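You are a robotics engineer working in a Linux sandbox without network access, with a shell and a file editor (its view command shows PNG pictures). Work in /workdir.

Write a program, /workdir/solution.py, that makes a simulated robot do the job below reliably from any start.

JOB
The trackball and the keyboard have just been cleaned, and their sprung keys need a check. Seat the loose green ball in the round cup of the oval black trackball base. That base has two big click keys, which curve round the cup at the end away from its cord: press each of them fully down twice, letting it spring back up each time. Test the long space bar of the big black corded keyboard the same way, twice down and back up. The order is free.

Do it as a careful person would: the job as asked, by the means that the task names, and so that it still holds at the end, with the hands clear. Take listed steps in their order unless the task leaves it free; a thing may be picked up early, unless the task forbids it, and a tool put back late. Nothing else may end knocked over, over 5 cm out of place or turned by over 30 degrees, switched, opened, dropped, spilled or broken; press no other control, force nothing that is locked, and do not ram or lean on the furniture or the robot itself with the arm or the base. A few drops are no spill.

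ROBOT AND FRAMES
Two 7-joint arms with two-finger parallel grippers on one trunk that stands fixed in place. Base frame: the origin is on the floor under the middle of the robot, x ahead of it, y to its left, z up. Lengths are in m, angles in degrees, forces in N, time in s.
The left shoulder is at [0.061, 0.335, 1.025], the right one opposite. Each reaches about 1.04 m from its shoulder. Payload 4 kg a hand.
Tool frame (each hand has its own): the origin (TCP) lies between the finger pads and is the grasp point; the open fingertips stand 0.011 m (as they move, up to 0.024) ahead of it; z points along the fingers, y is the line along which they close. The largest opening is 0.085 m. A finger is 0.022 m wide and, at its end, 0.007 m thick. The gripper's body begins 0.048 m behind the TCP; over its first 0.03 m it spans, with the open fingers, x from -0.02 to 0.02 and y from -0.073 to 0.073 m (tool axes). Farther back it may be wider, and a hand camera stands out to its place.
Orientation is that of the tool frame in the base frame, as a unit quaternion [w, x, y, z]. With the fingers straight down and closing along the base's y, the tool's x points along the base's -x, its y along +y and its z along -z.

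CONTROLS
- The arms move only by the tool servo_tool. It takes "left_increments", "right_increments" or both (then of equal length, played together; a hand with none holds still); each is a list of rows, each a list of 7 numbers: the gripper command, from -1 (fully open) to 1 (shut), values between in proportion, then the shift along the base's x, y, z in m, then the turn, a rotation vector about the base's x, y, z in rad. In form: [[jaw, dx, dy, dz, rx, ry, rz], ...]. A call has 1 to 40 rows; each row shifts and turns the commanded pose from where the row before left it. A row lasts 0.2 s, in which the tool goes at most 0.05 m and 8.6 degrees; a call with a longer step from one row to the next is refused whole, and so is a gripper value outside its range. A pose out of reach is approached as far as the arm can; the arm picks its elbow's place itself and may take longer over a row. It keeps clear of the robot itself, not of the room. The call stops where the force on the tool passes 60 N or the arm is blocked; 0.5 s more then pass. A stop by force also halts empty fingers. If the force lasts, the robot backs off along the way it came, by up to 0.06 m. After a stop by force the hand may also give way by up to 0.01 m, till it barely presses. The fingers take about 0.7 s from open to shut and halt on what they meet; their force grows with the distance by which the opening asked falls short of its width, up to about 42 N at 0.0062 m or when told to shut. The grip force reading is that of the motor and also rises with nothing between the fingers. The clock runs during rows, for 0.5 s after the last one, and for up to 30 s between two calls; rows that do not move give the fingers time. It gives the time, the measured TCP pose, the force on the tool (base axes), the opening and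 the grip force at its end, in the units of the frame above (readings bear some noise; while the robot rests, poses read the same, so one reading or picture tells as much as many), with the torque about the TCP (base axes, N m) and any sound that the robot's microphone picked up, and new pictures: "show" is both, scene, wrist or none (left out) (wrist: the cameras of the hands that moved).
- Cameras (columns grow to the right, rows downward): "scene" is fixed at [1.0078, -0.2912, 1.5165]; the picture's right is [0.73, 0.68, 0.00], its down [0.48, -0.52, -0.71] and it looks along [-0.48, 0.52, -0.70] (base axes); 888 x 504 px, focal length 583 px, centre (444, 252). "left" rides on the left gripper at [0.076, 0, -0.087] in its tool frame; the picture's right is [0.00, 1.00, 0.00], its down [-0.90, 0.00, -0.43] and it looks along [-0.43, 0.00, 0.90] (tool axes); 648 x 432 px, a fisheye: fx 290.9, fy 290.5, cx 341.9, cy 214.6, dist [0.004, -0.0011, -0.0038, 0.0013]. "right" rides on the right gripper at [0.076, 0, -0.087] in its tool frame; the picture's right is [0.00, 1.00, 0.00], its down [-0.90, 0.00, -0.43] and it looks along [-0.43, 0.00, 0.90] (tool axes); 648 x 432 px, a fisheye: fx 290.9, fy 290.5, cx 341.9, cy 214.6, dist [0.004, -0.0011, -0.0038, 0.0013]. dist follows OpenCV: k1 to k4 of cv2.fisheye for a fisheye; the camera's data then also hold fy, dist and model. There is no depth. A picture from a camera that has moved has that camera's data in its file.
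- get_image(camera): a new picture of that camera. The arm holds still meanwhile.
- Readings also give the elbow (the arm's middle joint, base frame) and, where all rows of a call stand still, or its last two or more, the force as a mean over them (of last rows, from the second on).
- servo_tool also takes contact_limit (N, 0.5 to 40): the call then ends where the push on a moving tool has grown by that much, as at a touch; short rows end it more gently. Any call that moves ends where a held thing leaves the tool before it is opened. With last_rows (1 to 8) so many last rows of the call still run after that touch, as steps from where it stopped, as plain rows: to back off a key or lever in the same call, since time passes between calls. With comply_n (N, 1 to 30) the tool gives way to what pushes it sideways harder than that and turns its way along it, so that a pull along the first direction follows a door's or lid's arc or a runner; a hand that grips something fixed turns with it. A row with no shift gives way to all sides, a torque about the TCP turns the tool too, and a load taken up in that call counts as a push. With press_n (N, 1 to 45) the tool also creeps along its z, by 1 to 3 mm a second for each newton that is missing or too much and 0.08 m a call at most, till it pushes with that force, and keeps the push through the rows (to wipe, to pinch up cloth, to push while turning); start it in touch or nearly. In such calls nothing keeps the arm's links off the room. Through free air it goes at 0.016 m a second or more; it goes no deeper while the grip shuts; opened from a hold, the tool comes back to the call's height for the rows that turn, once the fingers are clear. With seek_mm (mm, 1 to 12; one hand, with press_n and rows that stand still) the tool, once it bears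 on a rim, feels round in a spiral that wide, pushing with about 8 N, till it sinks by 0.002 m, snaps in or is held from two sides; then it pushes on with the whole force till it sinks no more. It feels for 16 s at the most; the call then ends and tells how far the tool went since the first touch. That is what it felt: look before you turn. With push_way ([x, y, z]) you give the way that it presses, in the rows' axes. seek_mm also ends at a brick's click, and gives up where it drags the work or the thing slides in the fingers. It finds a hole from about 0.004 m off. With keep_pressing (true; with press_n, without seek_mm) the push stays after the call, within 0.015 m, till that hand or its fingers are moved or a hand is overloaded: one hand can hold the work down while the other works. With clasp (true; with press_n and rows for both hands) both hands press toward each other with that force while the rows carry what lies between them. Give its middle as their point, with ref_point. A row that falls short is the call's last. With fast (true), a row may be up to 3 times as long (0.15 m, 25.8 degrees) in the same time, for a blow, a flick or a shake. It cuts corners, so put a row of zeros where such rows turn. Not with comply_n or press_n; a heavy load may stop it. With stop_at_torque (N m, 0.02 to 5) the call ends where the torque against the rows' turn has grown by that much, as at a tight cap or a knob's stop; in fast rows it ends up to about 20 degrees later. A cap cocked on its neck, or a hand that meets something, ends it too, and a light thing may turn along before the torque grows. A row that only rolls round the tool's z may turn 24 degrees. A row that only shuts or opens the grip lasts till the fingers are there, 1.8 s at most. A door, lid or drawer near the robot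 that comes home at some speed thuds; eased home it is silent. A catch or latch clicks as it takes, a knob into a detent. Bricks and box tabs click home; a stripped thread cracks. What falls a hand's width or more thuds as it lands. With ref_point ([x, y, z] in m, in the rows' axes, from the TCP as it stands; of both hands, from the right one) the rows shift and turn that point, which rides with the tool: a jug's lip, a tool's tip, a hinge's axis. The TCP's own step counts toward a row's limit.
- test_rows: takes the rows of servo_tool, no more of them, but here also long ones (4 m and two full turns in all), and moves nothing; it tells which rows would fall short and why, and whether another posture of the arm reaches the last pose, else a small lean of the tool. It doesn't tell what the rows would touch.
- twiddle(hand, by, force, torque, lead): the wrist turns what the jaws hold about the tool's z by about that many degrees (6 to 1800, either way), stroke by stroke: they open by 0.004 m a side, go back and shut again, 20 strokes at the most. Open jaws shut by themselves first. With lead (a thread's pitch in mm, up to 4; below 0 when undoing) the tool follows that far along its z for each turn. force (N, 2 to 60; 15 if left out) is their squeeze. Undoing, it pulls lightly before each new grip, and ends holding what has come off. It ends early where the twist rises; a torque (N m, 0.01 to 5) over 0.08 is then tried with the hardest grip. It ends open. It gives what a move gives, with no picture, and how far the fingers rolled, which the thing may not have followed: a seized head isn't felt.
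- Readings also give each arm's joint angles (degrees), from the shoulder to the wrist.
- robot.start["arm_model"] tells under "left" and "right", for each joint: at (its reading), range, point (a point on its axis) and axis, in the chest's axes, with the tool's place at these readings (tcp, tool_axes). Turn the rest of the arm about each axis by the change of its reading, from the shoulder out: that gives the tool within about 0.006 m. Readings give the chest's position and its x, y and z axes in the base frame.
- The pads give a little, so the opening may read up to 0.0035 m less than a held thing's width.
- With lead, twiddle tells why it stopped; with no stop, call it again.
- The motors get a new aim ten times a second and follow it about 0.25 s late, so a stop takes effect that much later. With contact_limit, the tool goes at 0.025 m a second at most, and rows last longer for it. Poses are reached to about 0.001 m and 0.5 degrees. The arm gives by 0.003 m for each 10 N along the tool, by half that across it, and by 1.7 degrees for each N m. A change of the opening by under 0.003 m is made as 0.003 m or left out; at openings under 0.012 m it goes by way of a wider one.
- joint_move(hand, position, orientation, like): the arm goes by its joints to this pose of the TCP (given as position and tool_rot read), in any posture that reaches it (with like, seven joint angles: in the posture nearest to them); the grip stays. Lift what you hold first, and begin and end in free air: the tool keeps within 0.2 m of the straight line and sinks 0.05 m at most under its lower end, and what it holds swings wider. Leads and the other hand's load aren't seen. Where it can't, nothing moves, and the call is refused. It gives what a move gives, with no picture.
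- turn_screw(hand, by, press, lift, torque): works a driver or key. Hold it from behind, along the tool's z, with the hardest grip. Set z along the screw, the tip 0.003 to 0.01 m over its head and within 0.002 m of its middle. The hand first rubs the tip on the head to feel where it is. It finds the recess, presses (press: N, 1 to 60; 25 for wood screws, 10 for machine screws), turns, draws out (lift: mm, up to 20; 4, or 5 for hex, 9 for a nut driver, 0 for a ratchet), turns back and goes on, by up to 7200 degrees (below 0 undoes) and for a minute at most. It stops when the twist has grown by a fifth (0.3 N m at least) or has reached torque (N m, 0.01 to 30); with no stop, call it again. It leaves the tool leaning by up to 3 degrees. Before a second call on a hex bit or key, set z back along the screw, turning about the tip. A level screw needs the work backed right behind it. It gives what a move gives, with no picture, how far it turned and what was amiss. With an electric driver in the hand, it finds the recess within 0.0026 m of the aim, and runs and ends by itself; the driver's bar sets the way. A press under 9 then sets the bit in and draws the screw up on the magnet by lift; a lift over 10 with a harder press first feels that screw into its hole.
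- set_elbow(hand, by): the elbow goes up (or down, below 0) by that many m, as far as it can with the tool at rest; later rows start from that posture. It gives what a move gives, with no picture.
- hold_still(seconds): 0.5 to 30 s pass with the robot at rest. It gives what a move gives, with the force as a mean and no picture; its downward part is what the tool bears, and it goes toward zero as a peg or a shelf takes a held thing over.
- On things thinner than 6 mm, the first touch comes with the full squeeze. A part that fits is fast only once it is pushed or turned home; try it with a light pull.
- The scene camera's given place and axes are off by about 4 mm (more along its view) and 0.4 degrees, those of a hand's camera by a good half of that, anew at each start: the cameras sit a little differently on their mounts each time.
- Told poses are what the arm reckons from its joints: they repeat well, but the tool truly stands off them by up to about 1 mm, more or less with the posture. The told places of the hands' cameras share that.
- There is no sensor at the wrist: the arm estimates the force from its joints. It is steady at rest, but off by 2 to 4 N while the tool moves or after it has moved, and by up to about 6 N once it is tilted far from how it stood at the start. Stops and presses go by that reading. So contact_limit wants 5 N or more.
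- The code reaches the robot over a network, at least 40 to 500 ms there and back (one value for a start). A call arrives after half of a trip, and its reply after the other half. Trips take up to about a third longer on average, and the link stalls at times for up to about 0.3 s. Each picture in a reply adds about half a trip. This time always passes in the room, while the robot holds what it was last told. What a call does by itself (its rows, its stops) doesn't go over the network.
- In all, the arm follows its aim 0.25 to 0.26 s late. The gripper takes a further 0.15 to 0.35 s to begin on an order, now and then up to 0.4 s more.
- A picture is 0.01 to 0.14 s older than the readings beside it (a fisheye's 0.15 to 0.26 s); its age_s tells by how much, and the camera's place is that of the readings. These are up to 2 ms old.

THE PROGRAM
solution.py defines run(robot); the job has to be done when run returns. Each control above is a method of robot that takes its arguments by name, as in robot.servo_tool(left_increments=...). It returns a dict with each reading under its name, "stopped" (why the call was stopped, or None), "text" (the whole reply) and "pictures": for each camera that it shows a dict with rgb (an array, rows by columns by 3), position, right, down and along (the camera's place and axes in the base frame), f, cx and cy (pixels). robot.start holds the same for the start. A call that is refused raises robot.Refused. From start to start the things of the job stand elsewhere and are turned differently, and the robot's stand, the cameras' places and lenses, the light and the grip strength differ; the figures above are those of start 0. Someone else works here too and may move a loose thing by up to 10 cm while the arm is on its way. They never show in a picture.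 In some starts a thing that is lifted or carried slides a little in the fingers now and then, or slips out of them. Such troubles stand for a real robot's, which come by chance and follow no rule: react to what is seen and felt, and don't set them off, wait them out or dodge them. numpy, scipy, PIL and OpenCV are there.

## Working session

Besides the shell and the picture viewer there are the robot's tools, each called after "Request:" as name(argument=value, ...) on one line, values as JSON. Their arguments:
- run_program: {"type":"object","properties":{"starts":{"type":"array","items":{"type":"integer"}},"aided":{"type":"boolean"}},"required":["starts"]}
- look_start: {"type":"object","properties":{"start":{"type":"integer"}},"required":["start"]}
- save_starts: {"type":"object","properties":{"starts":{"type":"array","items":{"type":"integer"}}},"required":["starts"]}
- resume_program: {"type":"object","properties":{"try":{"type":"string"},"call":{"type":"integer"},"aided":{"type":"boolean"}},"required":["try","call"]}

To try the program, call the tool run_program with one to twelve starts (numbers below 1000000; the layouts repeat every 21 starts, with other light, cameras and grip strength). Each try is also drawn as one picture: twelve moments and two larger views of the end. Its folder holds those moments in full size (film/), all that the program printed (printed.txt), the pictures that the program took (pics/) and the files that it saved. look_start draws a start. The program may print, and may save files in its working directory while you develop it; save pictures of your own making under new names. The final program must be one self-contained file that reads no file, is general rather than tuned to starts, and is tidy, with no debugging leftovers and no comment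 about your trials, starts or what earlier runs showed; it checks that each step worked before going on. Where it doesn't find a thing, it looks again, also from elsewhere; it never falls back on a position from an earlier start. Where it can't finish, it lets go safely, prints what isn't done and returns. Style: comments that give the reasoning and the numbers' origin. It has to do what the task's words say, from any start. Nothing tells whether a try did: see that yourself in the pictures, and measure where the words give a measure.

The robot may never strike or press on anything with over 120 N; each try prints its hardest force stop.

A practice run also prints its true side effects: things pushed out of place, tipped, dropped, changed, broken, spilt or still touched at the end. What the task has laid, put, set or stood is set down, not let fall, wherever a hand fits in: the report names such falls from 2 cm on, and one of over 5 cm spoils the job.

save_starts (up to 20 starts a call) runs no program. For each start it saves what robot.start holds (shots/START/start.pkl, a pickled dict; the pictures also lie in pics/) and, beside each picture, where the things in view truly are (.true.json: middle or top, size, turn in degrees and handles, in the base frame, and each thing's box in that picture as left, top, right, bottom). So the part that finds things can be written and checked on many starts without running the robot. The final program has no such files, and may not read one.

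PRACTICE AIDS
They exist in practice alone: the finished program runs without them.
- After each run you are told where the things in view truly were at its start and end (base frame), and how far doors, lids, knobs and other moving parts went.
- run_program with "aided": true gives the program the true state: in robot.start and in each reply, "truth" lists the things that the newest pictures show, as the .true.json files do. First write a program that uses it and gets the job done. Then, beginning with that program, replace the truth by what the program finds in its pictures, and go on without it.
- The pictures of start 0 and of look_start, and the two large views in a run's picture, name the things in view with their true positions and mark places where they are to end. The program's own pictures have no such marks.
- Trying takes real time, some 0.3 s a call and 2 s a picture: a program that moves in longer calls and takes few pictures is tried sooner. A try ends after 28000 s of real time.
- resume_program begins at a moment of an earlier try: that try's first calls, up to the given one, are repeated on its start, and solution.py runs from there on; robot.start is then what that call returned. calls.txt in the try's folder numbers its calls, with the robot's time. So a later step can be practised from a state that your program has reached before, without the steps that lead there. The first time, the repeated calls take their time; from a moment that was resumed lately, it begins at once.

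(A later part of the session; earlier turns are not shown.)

View /workdir/dev/m0.png

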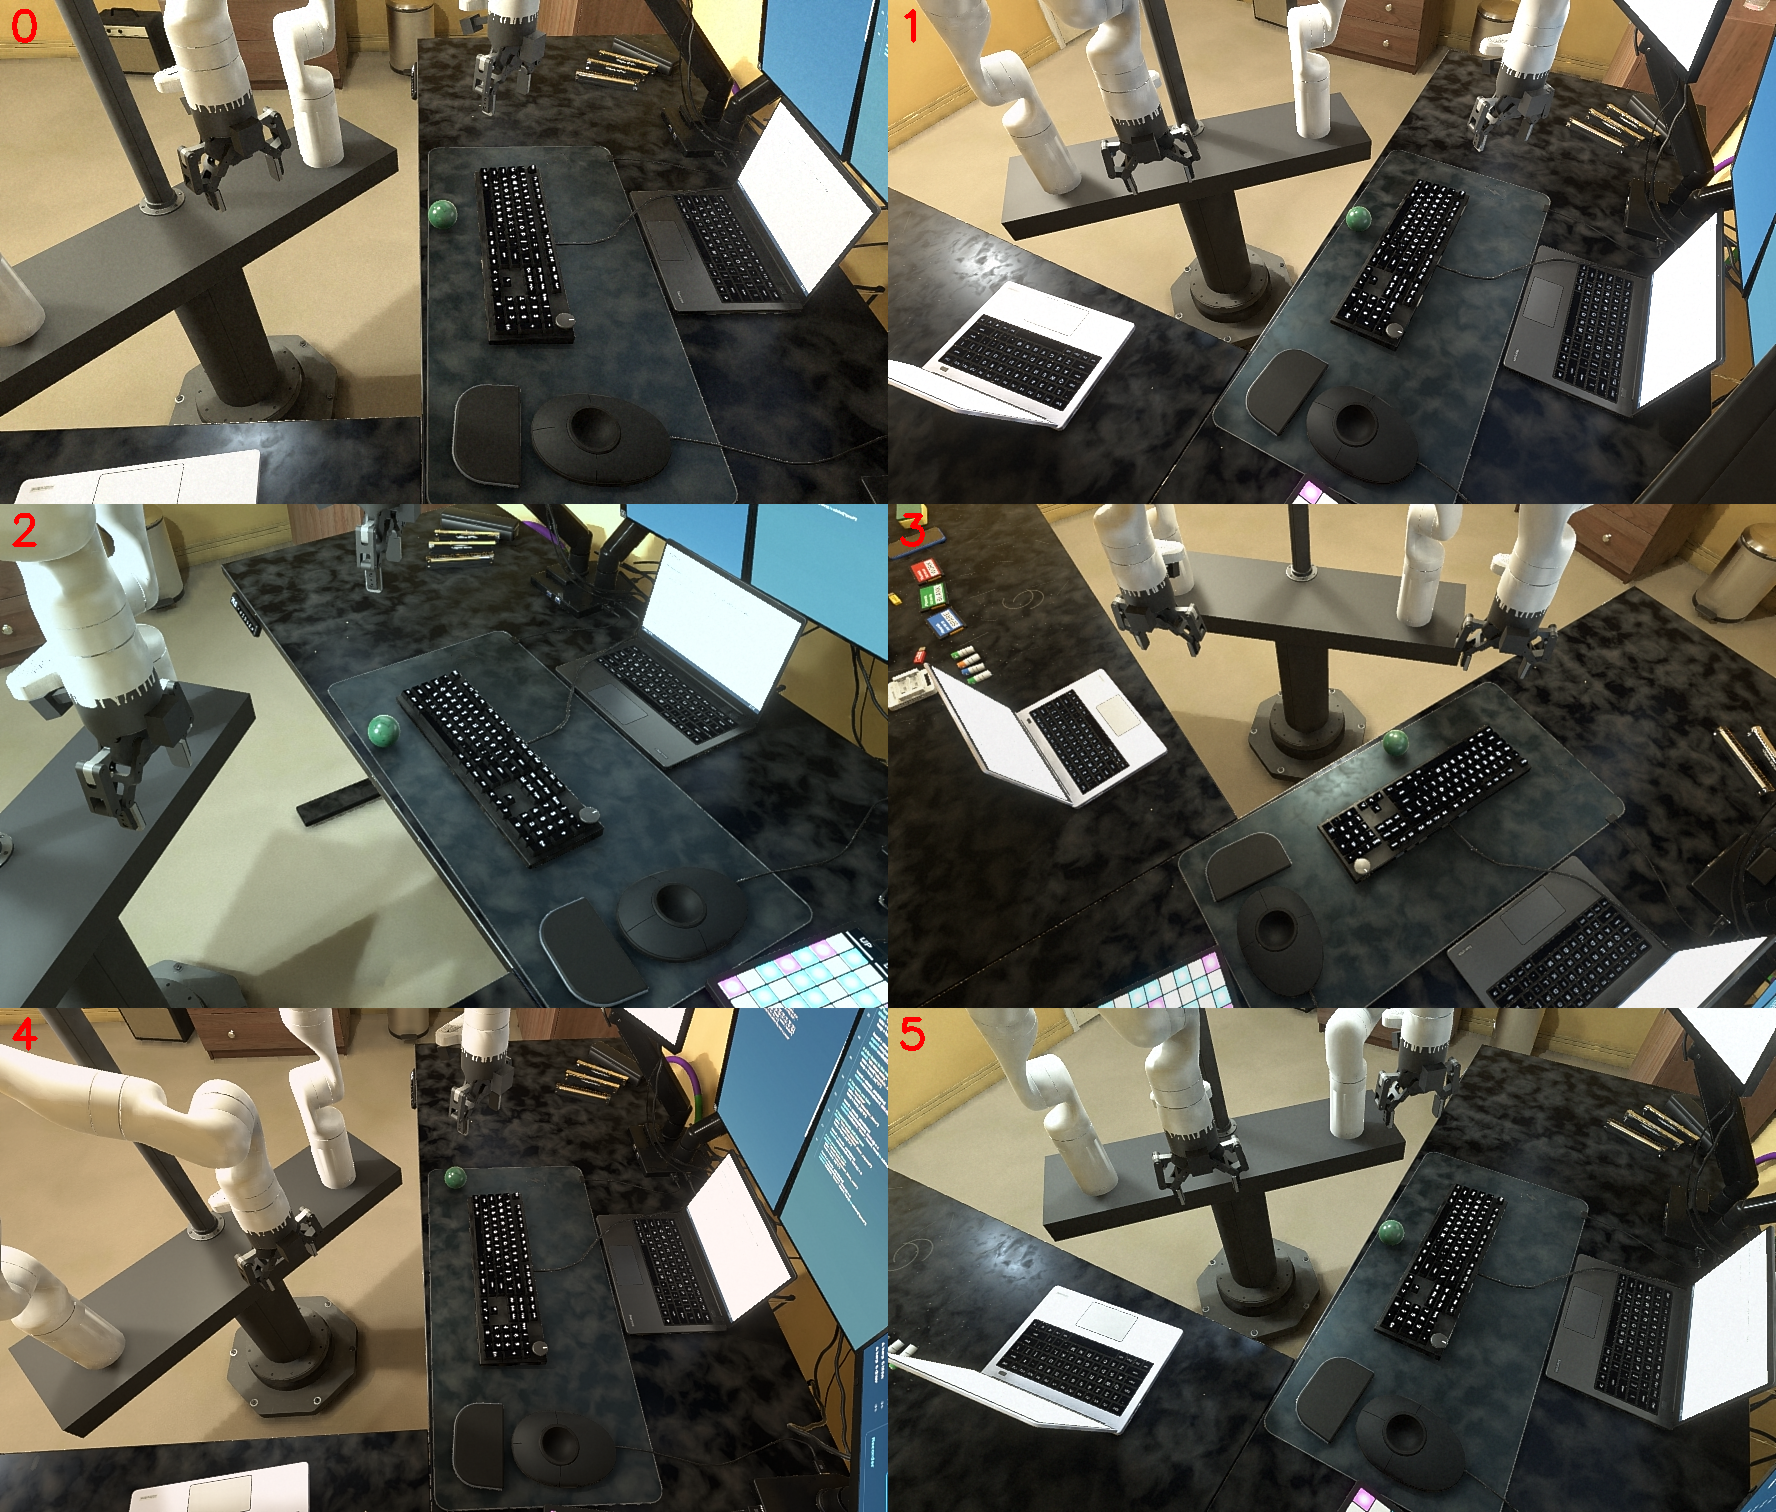

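View /workdir/dev/m6.png

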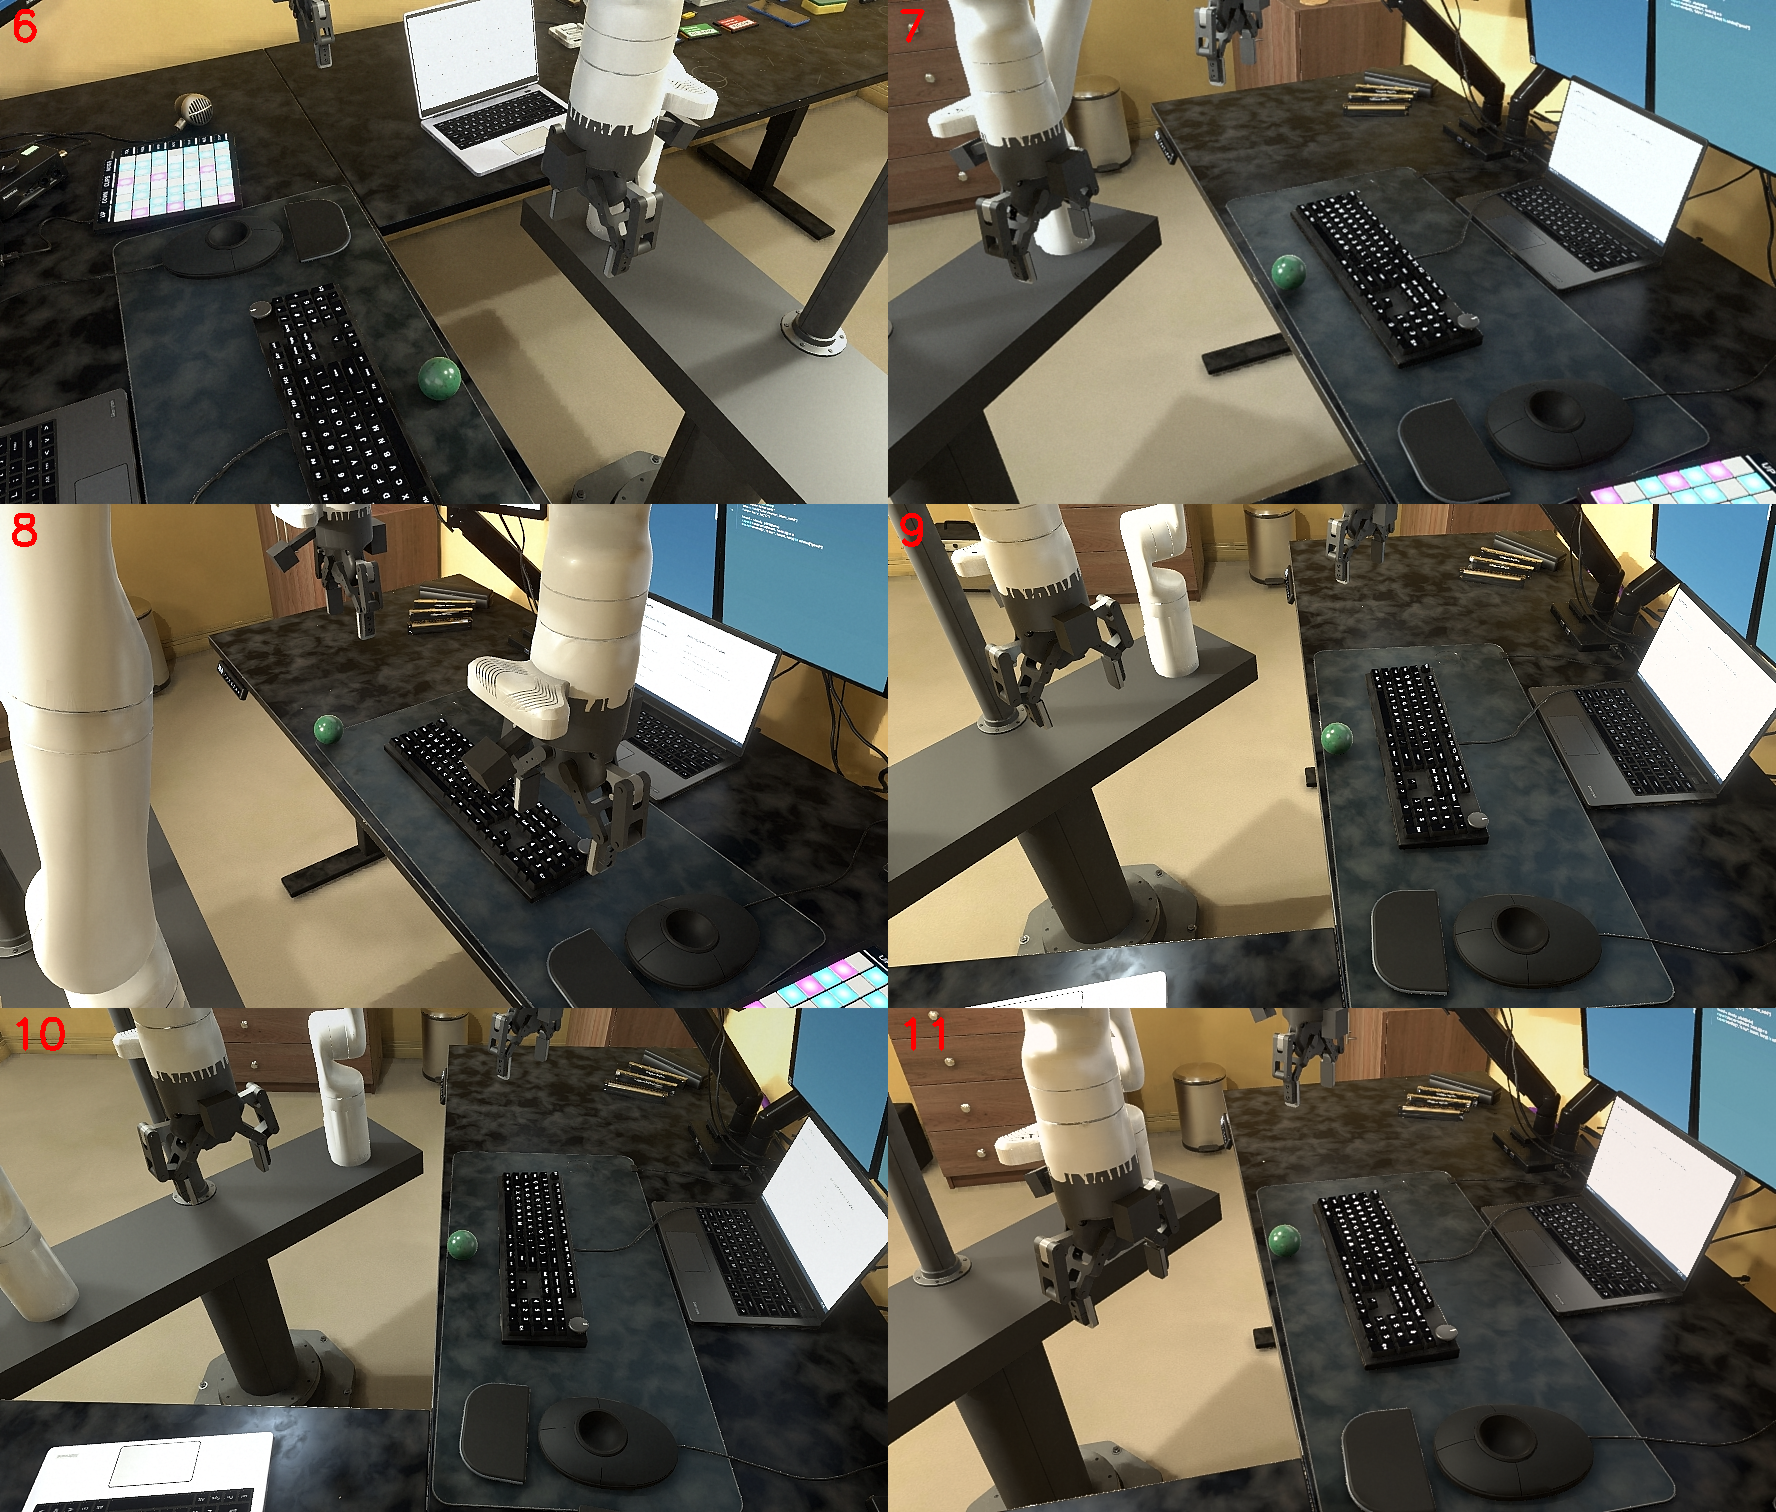

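View /workdir/dev/m12.png

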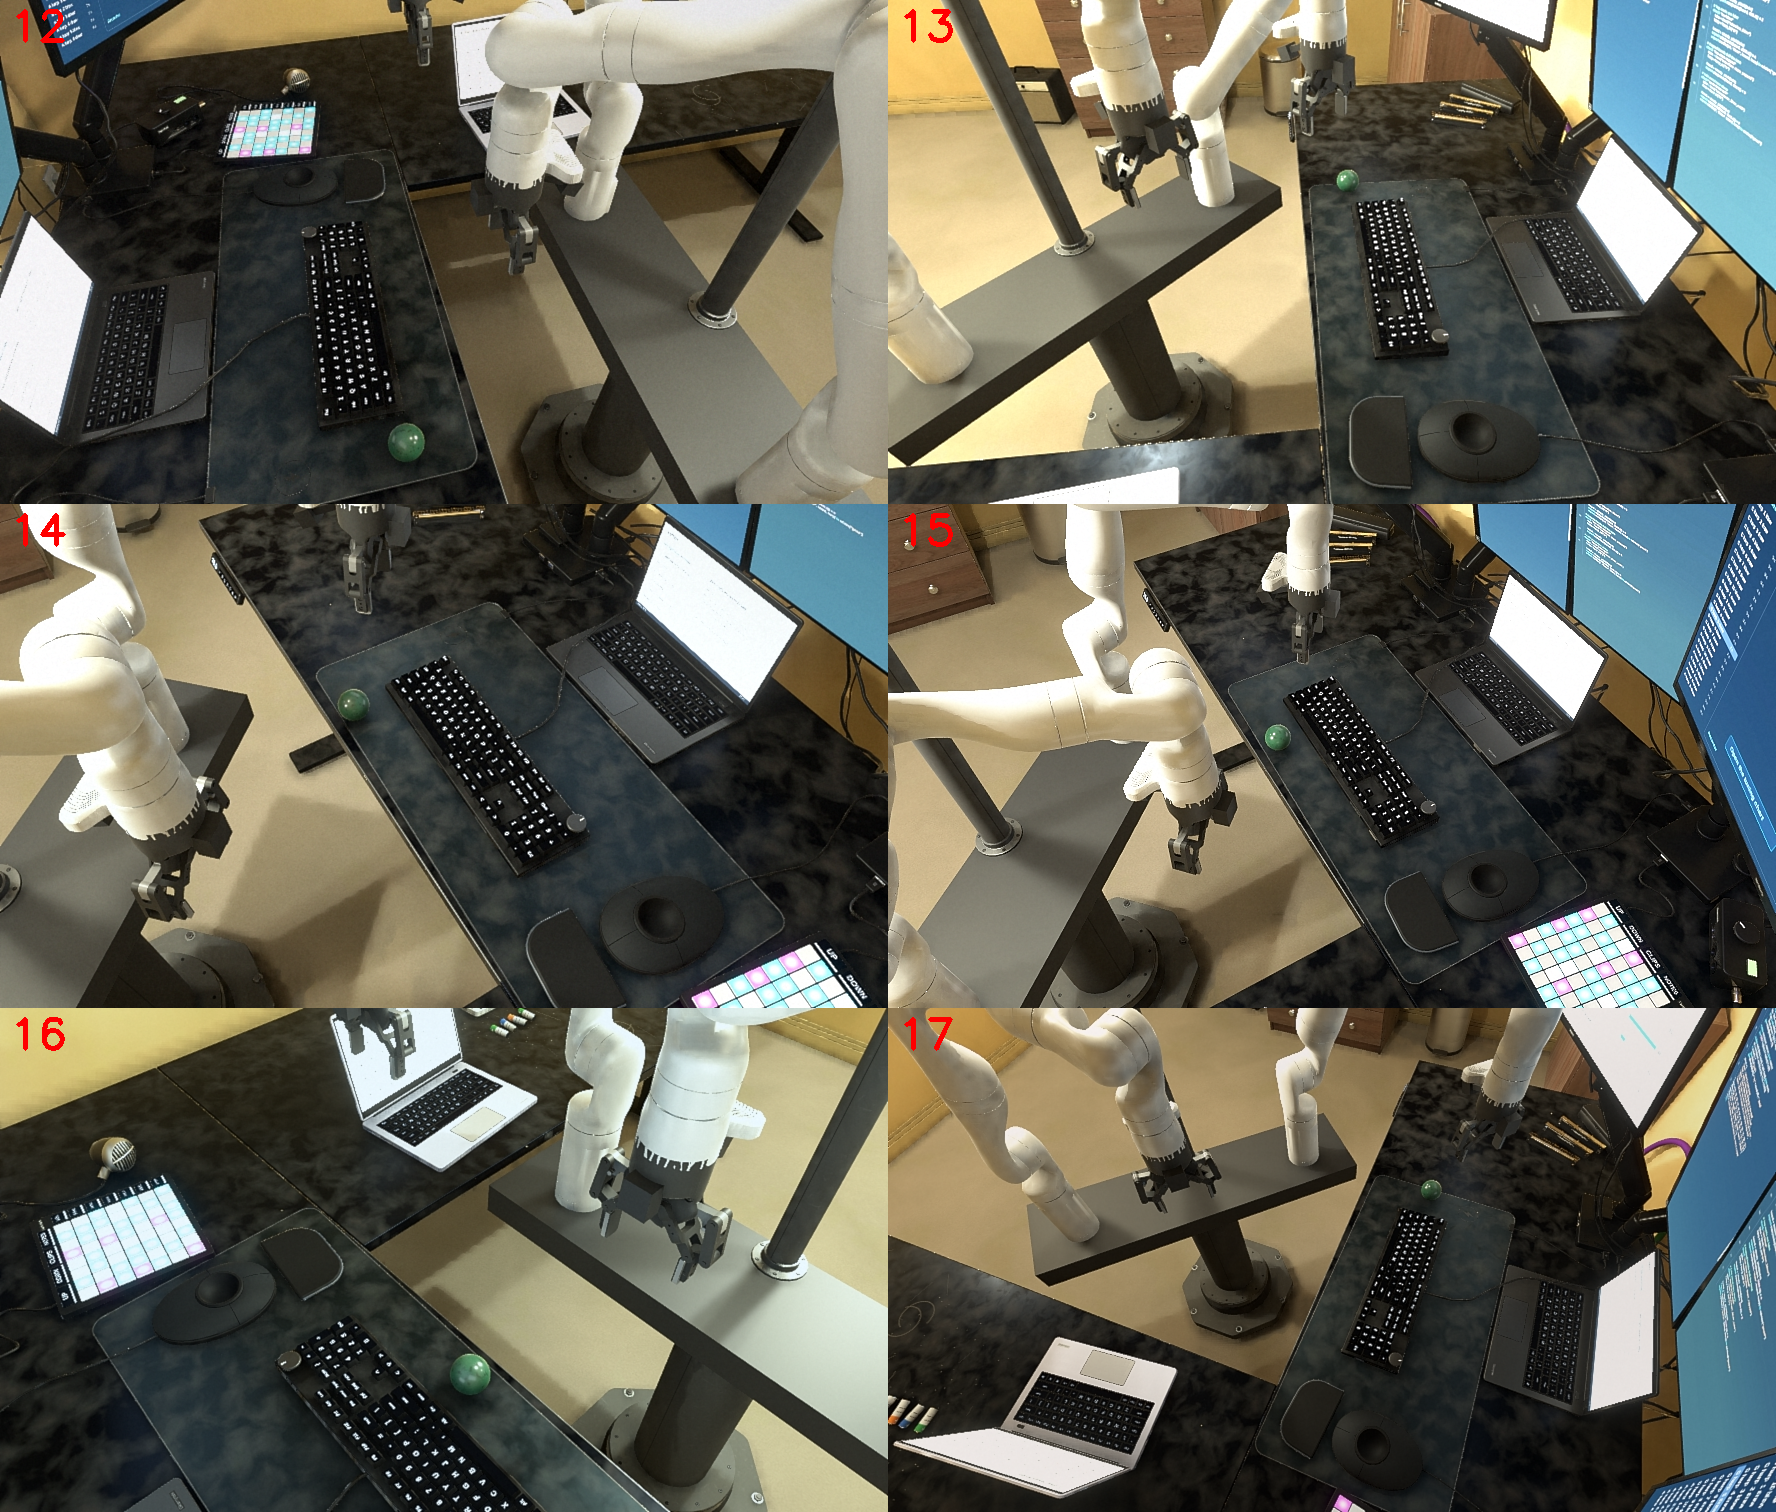

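```bash
cd /workdir; cat > dev/base.py <<'E'
import numpy as np, cv2, pickle
from scipy.spatial.transform import Rotation as Rot
np.set_printoptions(precision=4,suppress=True,linewidth=200)
def R_of(q): return Rot.from_quat([q[1],q[2],q[3],q[0]]).as_matrix()
def toolR(heading, lean=0.0, lean_dir=None):
    """heading: direction (deg) of -x tool when upright."""
    R=Rot.from_euler('z',heading,degrees=True).as_matrix()@np.diag([-1.,1,-1])
    if lean_dir is None: lean_dir=heading
    a=np.radians(lean_dir)
    return Rot.from_rotvec(np.radians(lean)*np.array([np.sin(a),-np.cos(a),0])).as_matrix()@R
class H:
    def __init__(s,robot,side):
        s.r=robot; s.side=side; s.jaw=-1; s.take(robot.start)
    def take(s,o):
        s.o=o; s.p=np.array(o[s.side+'_position']); s.R=R_of(o[s.side+'_tool_rot']); s.f=np.array(o[s.side+'_force']); return o
    def rows(s,rows,**k):
        return s.take(s.r.servo_tool(**{s.side+'_increments':[[float(x) for x in r] for r in rows]},**k))
    def go(s,p,R=None,step=0.04,**k):
        if R is None: R=s.R
        d=np.array(p)-s.p; w=Rot.from_matrix(R@s.R.T).as_rotvec()
        n=int(max(1,np.ceil(np.linalg.norm(d)/step),np.ceil(np.degrees(np.linalg.norm(w))/8)))
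        o=s.rows([[s.jaw,*(d/n),*(w/n)]]*n,**k)
        print('go',s.side,np.array(p),'->',s.p,'rot err',np.degrees(Rot.from_matrix(R@s.R.T).magnitude()).round(2),o['stopped'],o[s.side+'_joint angles'],'f',s.f,'t',o['time_s'])
        return o
    def grip(s,j):
        s.jaw=j; return s.rows([[j,0,0,0,0,0,0]]*2)
    def pic(s):
        return s.r.get_image(camera=s.side)['pictures'][s.side]
def truth(o):
    t=o['truth']
    if isinstance(t,dict): t=t.get('things',t)
    return {x['name']:x for x in t}
E
cat dev/base.py > solution.py; cat >> solution.py <<'E'
def run(robot):
    T=truth(robot.start)
    cup=np.array(T['trackball cup']['top']); sp=np.array(T['space key']['handles'][0])
    Rh=H(robot,'right'); L=H(robot,'left')
    pics={}
    def cam_at(h,c,heading,lean,name):
        R=toolR(heading,lean)
        h.go(np.array(c)-R@np.array([0.076,0,-0.087]),R)
        pics[name]=h.pic()
    cam_at(Rh,cup+[0,0,0.25],0,-25,'tb0')
    cam_at(Rh,cup+[-0.06,0,0.19],0,0,'tb1')
    cam_at(Rh,cup+[-0.02,0,0.17],0,-10,'tb2')
    cam_at(Rh,cup+[-0.14,0,0.12],0,25,'tb3')
    cam_at(Rh,cup+[0,0.14,0.15],-70,15,'tb4')
    cam_at(Rh,cup+[-0.03,0.14,0.08],-70,35,'tb5')
    Rh.go(cup+[-0.1,0,0.25],toolR(0))
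    cam_at(L,sp+[0.03,-0.1,0.27],0,-20,'kb0')
    cam_at(L,sp+[-0.04,0,0.16],0,0,'kb1')
    cam_at(L,sp+[-0.12,0,0.10],0,25,'kb2')
    cam_at(L,sp+[-0.0,0.2,0.15],-80,20,'kb3')
    cam_at(L,sp+[-0.0,0.15,0.09],-90,30,'kb4')
    L.go(sp+[0,0,0.1],toolR(-90))
    L.grip(1); pics['shut']=L.pic()
    print(L.o['text'])
    print(robot.test_rows(left_increments=[[1,0.5,0,0,0,0,0]]))
    pickle.dump(pics,open('pics.pkl','wb'))
E
```

```text
(no output)
```

Request:
run_program(starts=[6], aided=true)

```text
start 6: the program ran to its end; ended at 30 s after 27 calls; force stops 0; side effects: none; picture: runs/003_start6/film.png
truly, at the start (base frame, m): trackball ball middle [0.492, -0.135, 0.791], turned 124.0 degrees; trackball cup top [0.674, -0.532, 0.775], turned -90.0 degrees; right click key middle [0.635, -0.556, 0.783], slid to -0.0 (shut 0.0, open 0.001); left click key middle [0.642, -0.498, 0.783], slid to -0.0 (shut 0.0, open 0.001); space key middle [0.574, -0.065, 0.788], slid to -0.0 (shut 0.0, open 0.004); wrist rest middle [0.533, -0.516, 0.769], turned -97.0 degrees; row seven pad one middle [0.655, -0.648, 0.778], slid to -0.0 (shut 0.0, open 0.002); row seven pad two middle [0.651, -0.672, 0.778], slid to -0.0 (shut 0.0, open 0.002); row seven pad three middle [0.647, -0.696, 0.778], slid to -0.0 (shut 0.0, open 0.002); row seven pad four middle [0.643, -0.72, 0.778], slid to -0.0 (shut 0.0, open 0.002); row seven pad five middle [0.639, -0.744, 0.778], slid to -0.0 (shut 0.0, open 0.002); row six pad one middle [0.683, -0.653, 0.778], slid to -0.0 (shut 0.0, open 0.002); row six pad two middle [0.679, -0.677, 0.778], slid to -0.0 (shut 0.0, open 0.002); row six pad three middle [0.675, -0.701, 0.778], slid to -0.0 (shut 0.0, open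 0.002); row seven pad six middle [0.635, -0.768, 0.778], slid to -0.0 (shut 0.0, open 0.002); row six pad four middle [0.671, -0.725, 0.778], slid to -0.0 (shut 0.0, open 0.002)
truly, at the end (base frame, m): trackball ball middle [0.492, -0.135, 0.791], turned 124.0 degrees; trackball cup top [0.674, -0.532, 0.775], turned -90.0 degrees; right click key middle [0.635, -0.556, 0.783], slid to -0.0 (shut 0.0, open 0.001); left click key middle [0.642, -0.498, 0.783], slid to -0.0 (shut 0.0, open 0.001); space key middle [0.574, -0.065, 0.788], slid to -0.0 (shut 0.0, open 0.004); letter z key middle [0.595, 0.013, 0.789], slid to -0.0 (shut 0.0, open 0.004); system key middle [0.576, 0.03, 0.788], slid to -0.0 (shut 0.0, open 0.004); shift key middle [0.596, 0.044, 0.789], slid to -0.0 (shut 0.0, open 0.004); letter a key middle [0.614, 0.022, 0.79], slid to -0.0 (shut 0.0, open 0.004); alt key middle [0.575, 0.006, 0.788], slid to -0.0 (shut 0.0, open 0.004); letter x key middle [0.594, -0.006, 0.789], slid to -0.0 (shut 0.0, open 0.004); letter s key middle [0.614, 0.003, 0.79], slid to -0.0 (shut 0.0, open 0.004); caps key middle [0.615, 0.048, 0.79], slid to -0.0 (shut 0.0, open 0.004); control key middle [0.577, 0.054, 0.788], slid to -0.0 (shut 0.0, open 0.004); letter q key middle [0.633, 0.026, 0.791], slid to -0.0 (shut 0.0, open 0.004); letter w key middle [0.633, 0.007, 0.791], slid to -0.0 (shut 0.0, open 0.004)
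truly, parts that move: right click key slides from 0 (shut) to 1 (open) mm: -0 at the start, -0 to -0 on the way, -0 at the end; left click key slides from 0 (shut) to 1 (open) mm: -0 at the start, -0 to -0 on the way, -0 at the end; space key slides from 0 (shut) to 4 (open) mm: -0 at the start, -0 to -0 on the way, -0 at the end; row seven pad one slides from 0 (shut) to 2 (open) mm: -0 at the start, -0 to -0 on the way, -0 at the end; row seven pad two slides from 0 (shut) to 2 (open) mm: -0 at the start, -0 to -0 on the way, -0 at the end; row seven pad three slides from 0 (shut) to 2 (open) mm: -0 at the start, -0 to -0 on the way, -0 at the end; row seven pad four slides from 0 (shut) to 2 (open) mm: -0 at the start, -0 to -0 on the way, -0 at the end; row seven pad five slides from 0 (shut) to 2 (open) mm: -0 at the start, -0 to -0 on the way, -0 at the end
0.635, -0.556, 0.783], 'handles': [[0.624, -0.554, 0.789]], 'moves': 'slides', 'axis': [0.0, 0.0, -1.0], 'now': -0.0, 'shut_open': [0.0, 0.001]}, {'name': 'left click key', 'centre': [0.642, -0.498, 0.783], 'handles': [[0.631, -0.498, 0.789]], 'moves': 'slides', 'axis': [0.0, 0.0, -1.0], 'now': -0.0, 'shut_open': [0.0, 0.001]}, {'name': 'space key', 'centre': [0.574, -0.065, 0.788], 'handles': [[0.573, -0.065, 0.793]], 'moves': 'slides', 'axis': [0.06, 0.0, -1.0], 'now': -0.0, 'shut_open': [0.0, 0.004]}, {'name': 'letter z key', 'centre': [0.595, 0.013, 0.789], 'handles': [[0.594, 0.013, 0.794]], 'moves': 'slides', 'axis': [0.06, 0.0, -1.0], 'now': -0.0, 'shut_open': [0.0, 0.004]}, {'name': 'system key', 'centre': [0.576, 0.03, 0.788], 'handles': [[0.576, 0.03, 0.793]], 'moves': 'slides', 'axis': [0.06, 0.0, -1.0], 'now': -0.0, 'shut_open': [0.0, 0.004]}, {'name': 'shift key', 'centre': [0.596, 0.044, 0.789],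 'handles': [[0.595, 0.044, 0.794]], 'moves': 'slides', 'axis': [0.06, 0.0, -1.0], 'now': -0.0, 'shut_open': [0.0, 0.004]}, {'name': 'letter a key', 'centre': [0.614, 0.022, 0.79], 'handles': [[0.613, 0.022, 0.795]], 'moves': 'slides', 'axis': [0.06, 0.0, -1.0], 'now': -0.0, 'shut_open': [0.0, 0.004]}, {'name': 'alt key', 'centre': [0.575, 0.006, 0.788], 'handles': [[0.575, 0.006, 0.793]], 'moves': 'slides', 'axis': [0.06, 0.0, -1.0], 'now': -0.0, 'shut_open': [0.0, 0.004]}, {'name': 'letter x key', 'centre': [0.594, -0.006, 0.789], 'handles': [[0.594, -0.006, 0.794]], 'moves': 'slides', 'axis': [0.06, 0.0, -1.0], 'now': -0.0, 'shut_open': [0.0, 0.004]}, {'name': 'letter s key', 'centre': [0.614, 0.003, 0.79], 'handles': [[0.613, 0.003, 0.795]], 'moves': 'slides', 'axis': [0.06, 0.0, -1.0], 'now': -0.0, 'shut_open': [0.0, 0.004]}, {'name': 'caps key', 'centre': [0.615, 0.048, 0.79], 'handles': [[0.614, 0.048, 0.795]], 'moves': 'slides', 'axis': [0.06, 0.0, -1.0], 'now': -0.0, 'shut_open': [0.0, 0.004]}, {'name': 'control key', 'centre': [0.577, 0.054, 0.788], 'handles': [[0.576, 0.054, 0.793]], 'moves': 'slides', 'axis': [0.06, 0.0, -1.0], 'now': -0.0, 'shut_open': [0.0, 0.004]}, {'name': 'letter q key', 'centre': [0.633, 0.026, 0.791], 'handles': [[0.633, 0.026, 0.796]], 'moves': 'slides', 'axis': [0.06, 0.0, -1.0], 'now': -0.0, 'shut_open': [0.0, 0.004]}, {'name': 'letter w key', 'centre': [0.633, 0.007, 0.791], 'handles': [[0.632, 0.007, 0.796]], 'moves': 'slides', 'axis': [0.06, 0.0, -1.0], 'now': -0.0, 'shut_open': [0.0, 0.004]}], 'pictures': {}}
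```

```bash
cd /workdir; ls runs/003_start6 runs/003_start6/pics; cut -c1-400 runs/003_start6/printed.txt; cat > dev/mont.py <<'E'
import pickle,sys,cv2,numpy as np
P=pickle.load(open(sys.argv[1],'rb')); names=sys.argv[3:]
ims=[]
for n in names:
    im=(255*(P[n]['rgb']/255.)**0.7).astype(np.uint8).copy(); cv2.putText(im,n,(10,30),0,1,(255,0,0),2); ims.append(im)
if len(ims)%2: ims.append(ims[0]*0)
cv2.imwrite(sys.argv[2],np.vstack([np.hstack(ims[i:i+2]) for i in range(0,len(ims),2)])[:,:,::-1])
E
python3 dev/mont.py runs/003_start6/pics.pkl dev/a.png tb0 tb1 tb2 tb3 tb4 tb5; python3 dev/mont.py runs/003_start6/pics.pkl dev/b.png kb0 kb1 kb2 kb3 kb4 shut
```

```text
runs/003_start6:
calls.txt
film
film.png
pics
pics.pkl
printed.txt
solution.py

runs/003_start6/pics:
000_left.json
000_left.png
000_right.json
000_right.png
000_scene.json
000_scene.png
002_right.json
002_right.png
004_right.json
004_right.png
007_right.json
007_right.png
009_right.json
009_right.png
012_right.json
012_right.png
014_right.json
014_right.png
018_left.json
018_left.png
020_left.json
020_left.png
022_left.json
022_left.png
025_left.json
025_left.png
027_left.json
027_left.png
030_left.json
030_left.png
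go right [ 0.7061 -0.532   0.914 ] -> [ 0.6291 -0.5614  0.9505] rot err 8.33 None [-18.8, 67.4, 6.5, 11.2, 0.6, 116.9, -157.6] f [ 1.9 -0.2  0.1] t 2.6
go right [ 0.69  -0.532  0.878] -> [ 0.6903 -0.5319  0.8782] rot err 0.26 None [-16.7, 57.4, 3.7, 44.2, -3.2, 78.6, -160.7] f [-0.2 -0.9 -0.2] t 4.0
go right [ 0.7137 -0.532   0.8461] -> [ 0.7094 -0.5316  0.85  ] rot err 1.9 None [-16.2, 77.8, 7.7, 4.1, -5.5, 106.1, -163.0] f [ 0.3 -1.   2. ] t 6.1
go right [ 0.6396 -0.532   0.8483] -> [ 0.6395 -0.532   0.848 ] rot err 0.52 None [-22.5, 39.4, 2.7, 95.3, -28.1, 24.7, -132.1] f [ 2.9 -0.9  1.8] t 8.7
go right [ 0.7068 -0.4821  0.8606] -> [ 0.6874 -0.4971  0.857 ] rot err 21.11 None [23.7, 71.9, 87.6, 77.6, -74.7, 74.0, -175.2] f [ 2.8 -1.   0.9] t 11.4
go right [ 0.6824 -0.4974  0.8273] -> [ 0.686  -0.4971  0.8544] rot err 25.14 None [24.5, 82.2, 103.0, 78.9, -87.3, 85.2, -175.1] f [ 1.6 -2.7  1.2] t 12.6
go right [ 0.574 -0.532  1.025] -> [ 0.5739 -0.532   1.0258] rot err 0.43 None [10.2, 53.7, 86.8, 63.1, -55.7, 103.4, -123.8] f [ 3.  -1.2  0.3] t 14.8
go left [ 0.6447 -0.165   0.9553] -> [ 0.5179 -0.1101  1.0043] rot err 9.45 None [40.4, 64.1, 0.5, 7.3, -8.2, 116.3, 136.8] f [-0.2 -0.5 -0.7] t 17.1
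go left [ 0.609 -0.065  0.866] -> [ 0.6094 -0.0647  0.8666] rot err 0.28 None [36.2, 60.7, 2.4, 39.3, -2.2, 80.1, 145.1] f [-0.9 -0.8  0.3] t 19.0
go left [ 0.5586 -0.065   0.8463] -> [ 0.5579 -0.0657  0.8453] rot err 0.31 None [57.2, 45.4, 17.8, 84.5, 9.4, 34.6, 126.4] f [-0.7 -1.6 -0.3] t 20.8
go left [0.5906 0.0354 0.8872] -> [0.5856 0.0224 0.882 ] rot err 10.0 None [-7.9, 88.1, -112.7, 83.2, 93.2, 92.3, 175.2] f [-2.1 -0.2 -1.6] t 25.1
go left [ 0.573  -0.0243  0.8457] -> [0.5862 0.0236 0.8799] rot err 22.09 None [-9.0, 86.5, -109.6, 83.3, 90.9, 89.4, 175.3] f [-2.8 -1.3 -1.3] t 26.9
go left [ 0.573 -0.065  0.893] -> [0.586  0.0233 0.8802] rot err 28.56 None [-8.9, 86.5, -109.7, 83.3, 90.9, 89.4, 175.3] f [-2.7 -1.3 -1.3] t 27.8
time_s: 29.8
left_position: [0.5867, 0.0231, 0.8799]
left_tool_rot: [0.148, 0.565, 0.805, -0.1]
left_force: [-3.0, -1.0, -1.5]
left_mean force: [-3.02, -1.06, -1.5]
left_moment: [-0.01, -0.62, 0.27]
left_width: 0.0
left_grasp_force: 18.9
left_joint angles: [-8.9, 86.4, -109.6, 83.1, 90.8, 89.3, 175.4]
left_elbow: [0.4719, 0.409, 1.0569]
right_position: [0.5741, -0.5322, 1.0252]
right_tool_rot: [-0.002, 0.0, 1.0, 0.002]
right_force: [2.3, -0.9, 0.2]
right_mean force: [2.2, -1.18, 0.29]
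right_moment: [0.13, 0.29, 0.22]
right_width: 0.0853
right_grasp_force: 0.0
right_joint angles: [10.2, 53.8, 86.9, 63.1, -55.8, 103.4, -124.0]
right_elbow: [0.4001, -0.281, 1.268]
left joints allow a turn about the tool's z of: [0.0, -350.0]
chest position: [0.0001, -0.0, 1.0248]
chest axes: [[1.0, 0.0, 0.0], [0.0, 1.0, 0.0], [0.0, 0.0, 1.0]]
{'stopped': None, 'text': 'left hand would fall short: row 1 (row 1: joint 7 at its end (1 is at the shoulder); short by 0.498 m and 0.0 degrees; no clear posture reaches the last pose from here)', 'left hand would fall short': 'row 1 (row 1: joint 7 at its end (1 is at the shoulder); short by 0.498 m and 0.0 degrees; no clear posture reaches the last pose from here)', 'truth': [{'name': 'trackbal
```

View /workdir/dev/a.png

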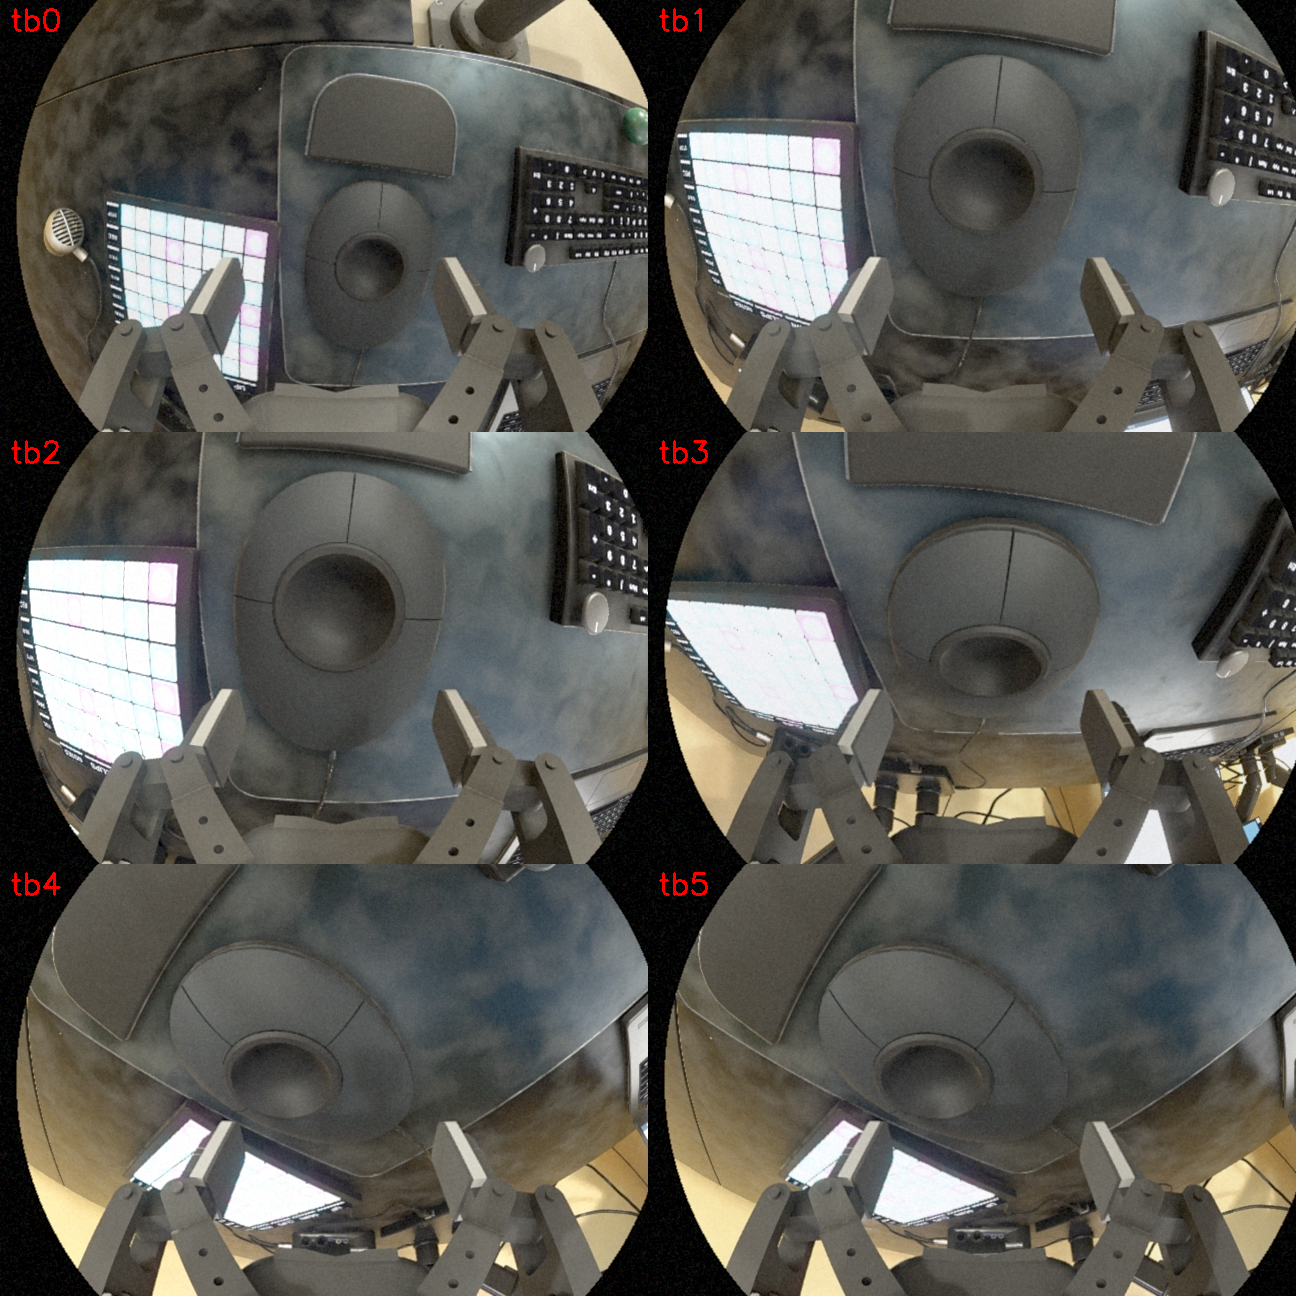

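View /workdir/dev/b.png

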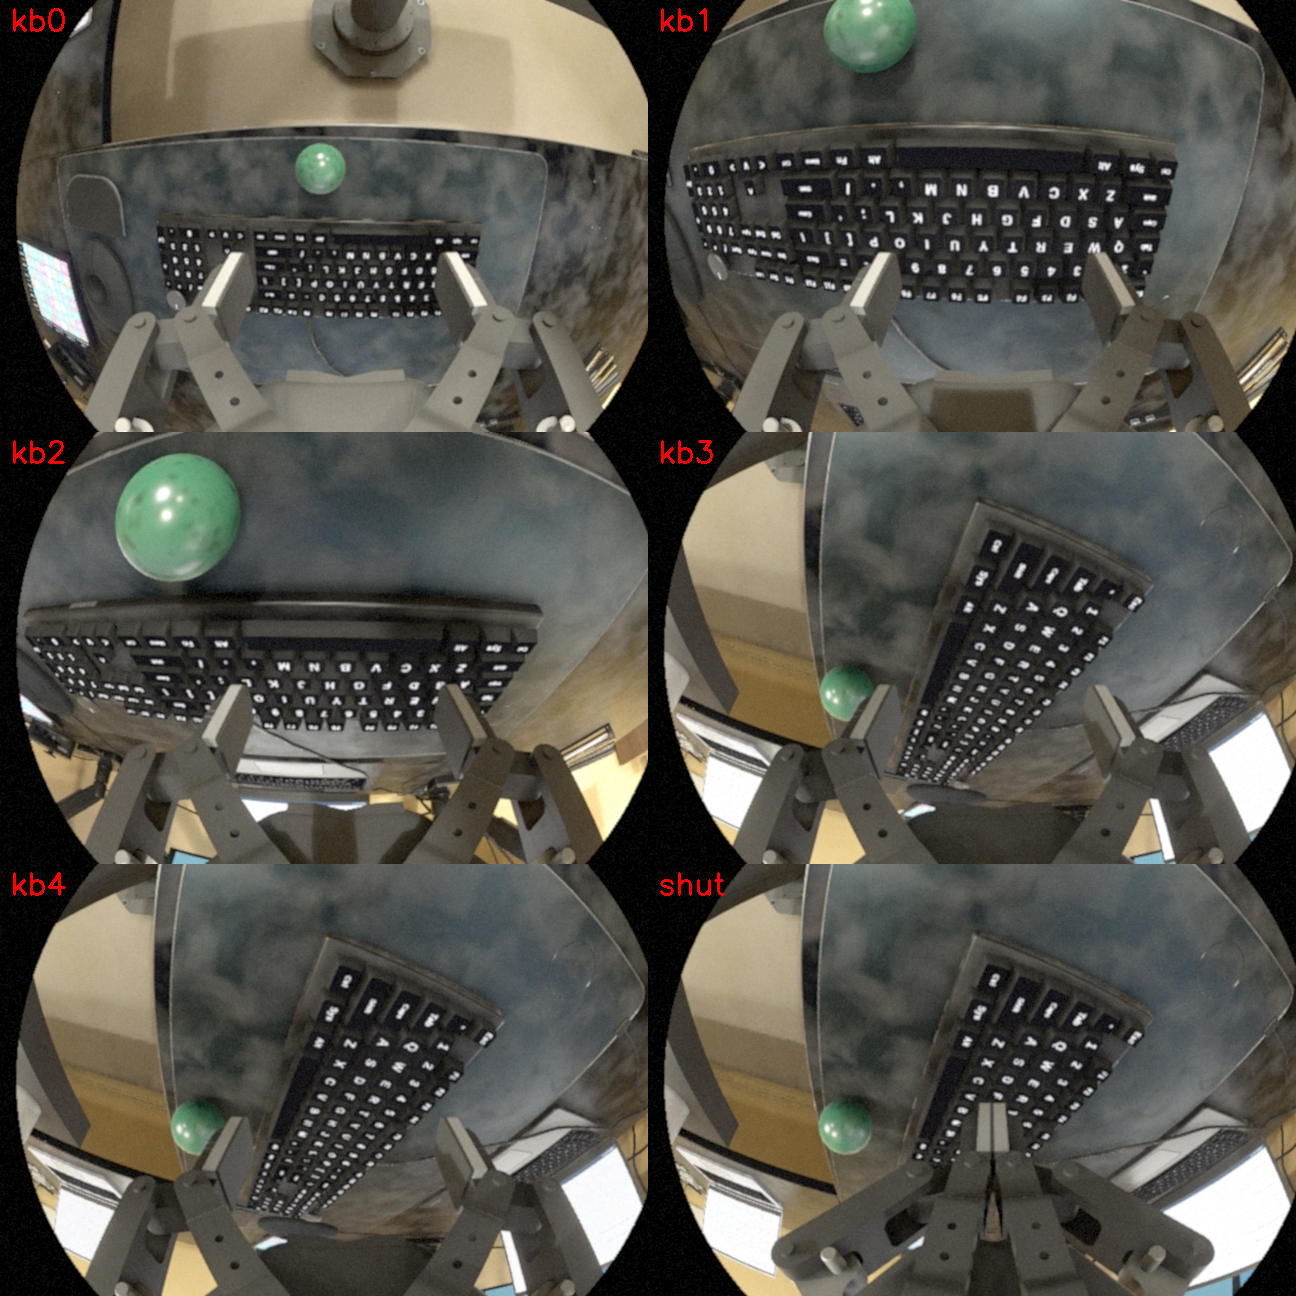

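```bash
cd /workdir; cat > dev/vis.py <<'E'
import numpy as np, cv2, pickle, json
np.set_printoptions(precision=4,suppress=True,linewidth=200)
def project(c,P):
    d=np.asarray(P,float)-c['position']
    x,y,z=d@c['right'],d@c['down'],d@c['along']
    if c.get('model')=='fisheye':
        r=np.hypot(x,y)+1e-12; t=np.arctan2(r,z); k=c['dist']
        s=t*(1+k[0]*t**2+k[1]*t**4+k[2]*t**6+k[3]*t**8)/r
        return np.stack([c['cx']+c['f']*x*s,c['cy']+c['fy']*y*s],-1)
    return np.stack([c['cx']+c['f']*x/z,c['cy']+c['f']*y/z],-1)
def ray(c,uv):
    uv=np.asarray(uv,float)
    x=(uv[...,0]-c['cx'])/c['f']; y=(uv[...,1]-c['cy'])/c.get('fy',c['f'])
    if c.get('model')=='fisheye':
        r=np.hypot(x,y)+1e-12; t=r.copy(); k=c['dist']
        for _ in range(5): t=r/(1+k[0]*t**2+k[1]*t**4+k[2]*t**6+k[3]*t**8)
        x,y,z=x/r*np.sin(t),y/r*np.sin(t),np.cos(t)
    else: z=np.ones_like(x)
    d=x[...,None]*c['right']+y[...,None]*c['down']+z[...,None]*c['along']
    return d/np.linalg.norm(d,axis=-1,keepdims=True)
def rect(c,o,ex,ey,w,h,res):
    u=(np.arange(int(w/res))-int(w/res)/2)*res; v=(np.arange(int(h/res))-int(h/res)/2)*res
    P=np.asarray(o)+u[None,:,None]*np.asarray(ex)-v[:,None,None]*np.asarray(ey)
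    uv=project(c,P).astype(np.float32)
    return cv2.remap(c['rgb'],uv[...,0],uv[...,1],cv2.INTER_CUBIC)
def load(s):
    d=pickle.load(open(f'/workdir/shots/{s}/start.pkl','rb')); T={}
    for c in ['scene','left','right']:
        for t in json.load(open(f'/workdir/shots/{s}/pics/000_{c}.true.json'))['things']: T.setdefault(t['name'],t)
    return d,T
E
cat > dev/t1.py <<'E'
from vis import *
P=pickle.load(open('../runs/003_start6/pics.pkl','rb'))
ims=[]
for n in ['tb2','tb3','tb4']:
    im=rect(P[n],[0.674,-0.532,0.800],[0,-1,0],[1,0,0],0.15,0.2,0.0003)
    im=np.clip((im.astype(float)-15)*3,0,255).astype(np.uint8)
    cv2.circle(im,(250,333),int(0.029/0.0003),(255,0,0),1)
    ims.append(im)
d,_=load(8); g=cv2.resize(d['pictures']['scene']['rgb'][150:380,440:700],None,fx=2.5,fy=2.5,interpolation=cv2.INTER_CUBIC)
d,_=load(16); g2=cv2.resize(d['pictures']['scene']['rgb'][80:310,560:790],None,fx=2.5,fy=2.5,interpolation=cv2.INTER_CUBIC)
top=np.hstack(ims); bot=np.hstack([g,g2]); bot=(255*(bot/255.)**0.6).astype(np.uint8)
bot=np.pad(bot,((0,0),(0,top.shape[1]-bot.shape[1]),(0,0)))
cv2.imwrite('a.png',np.vstack([top,bot])[:,:,::-1])
E
cd dev; python3 t1.py
```

```text
(no output)
```

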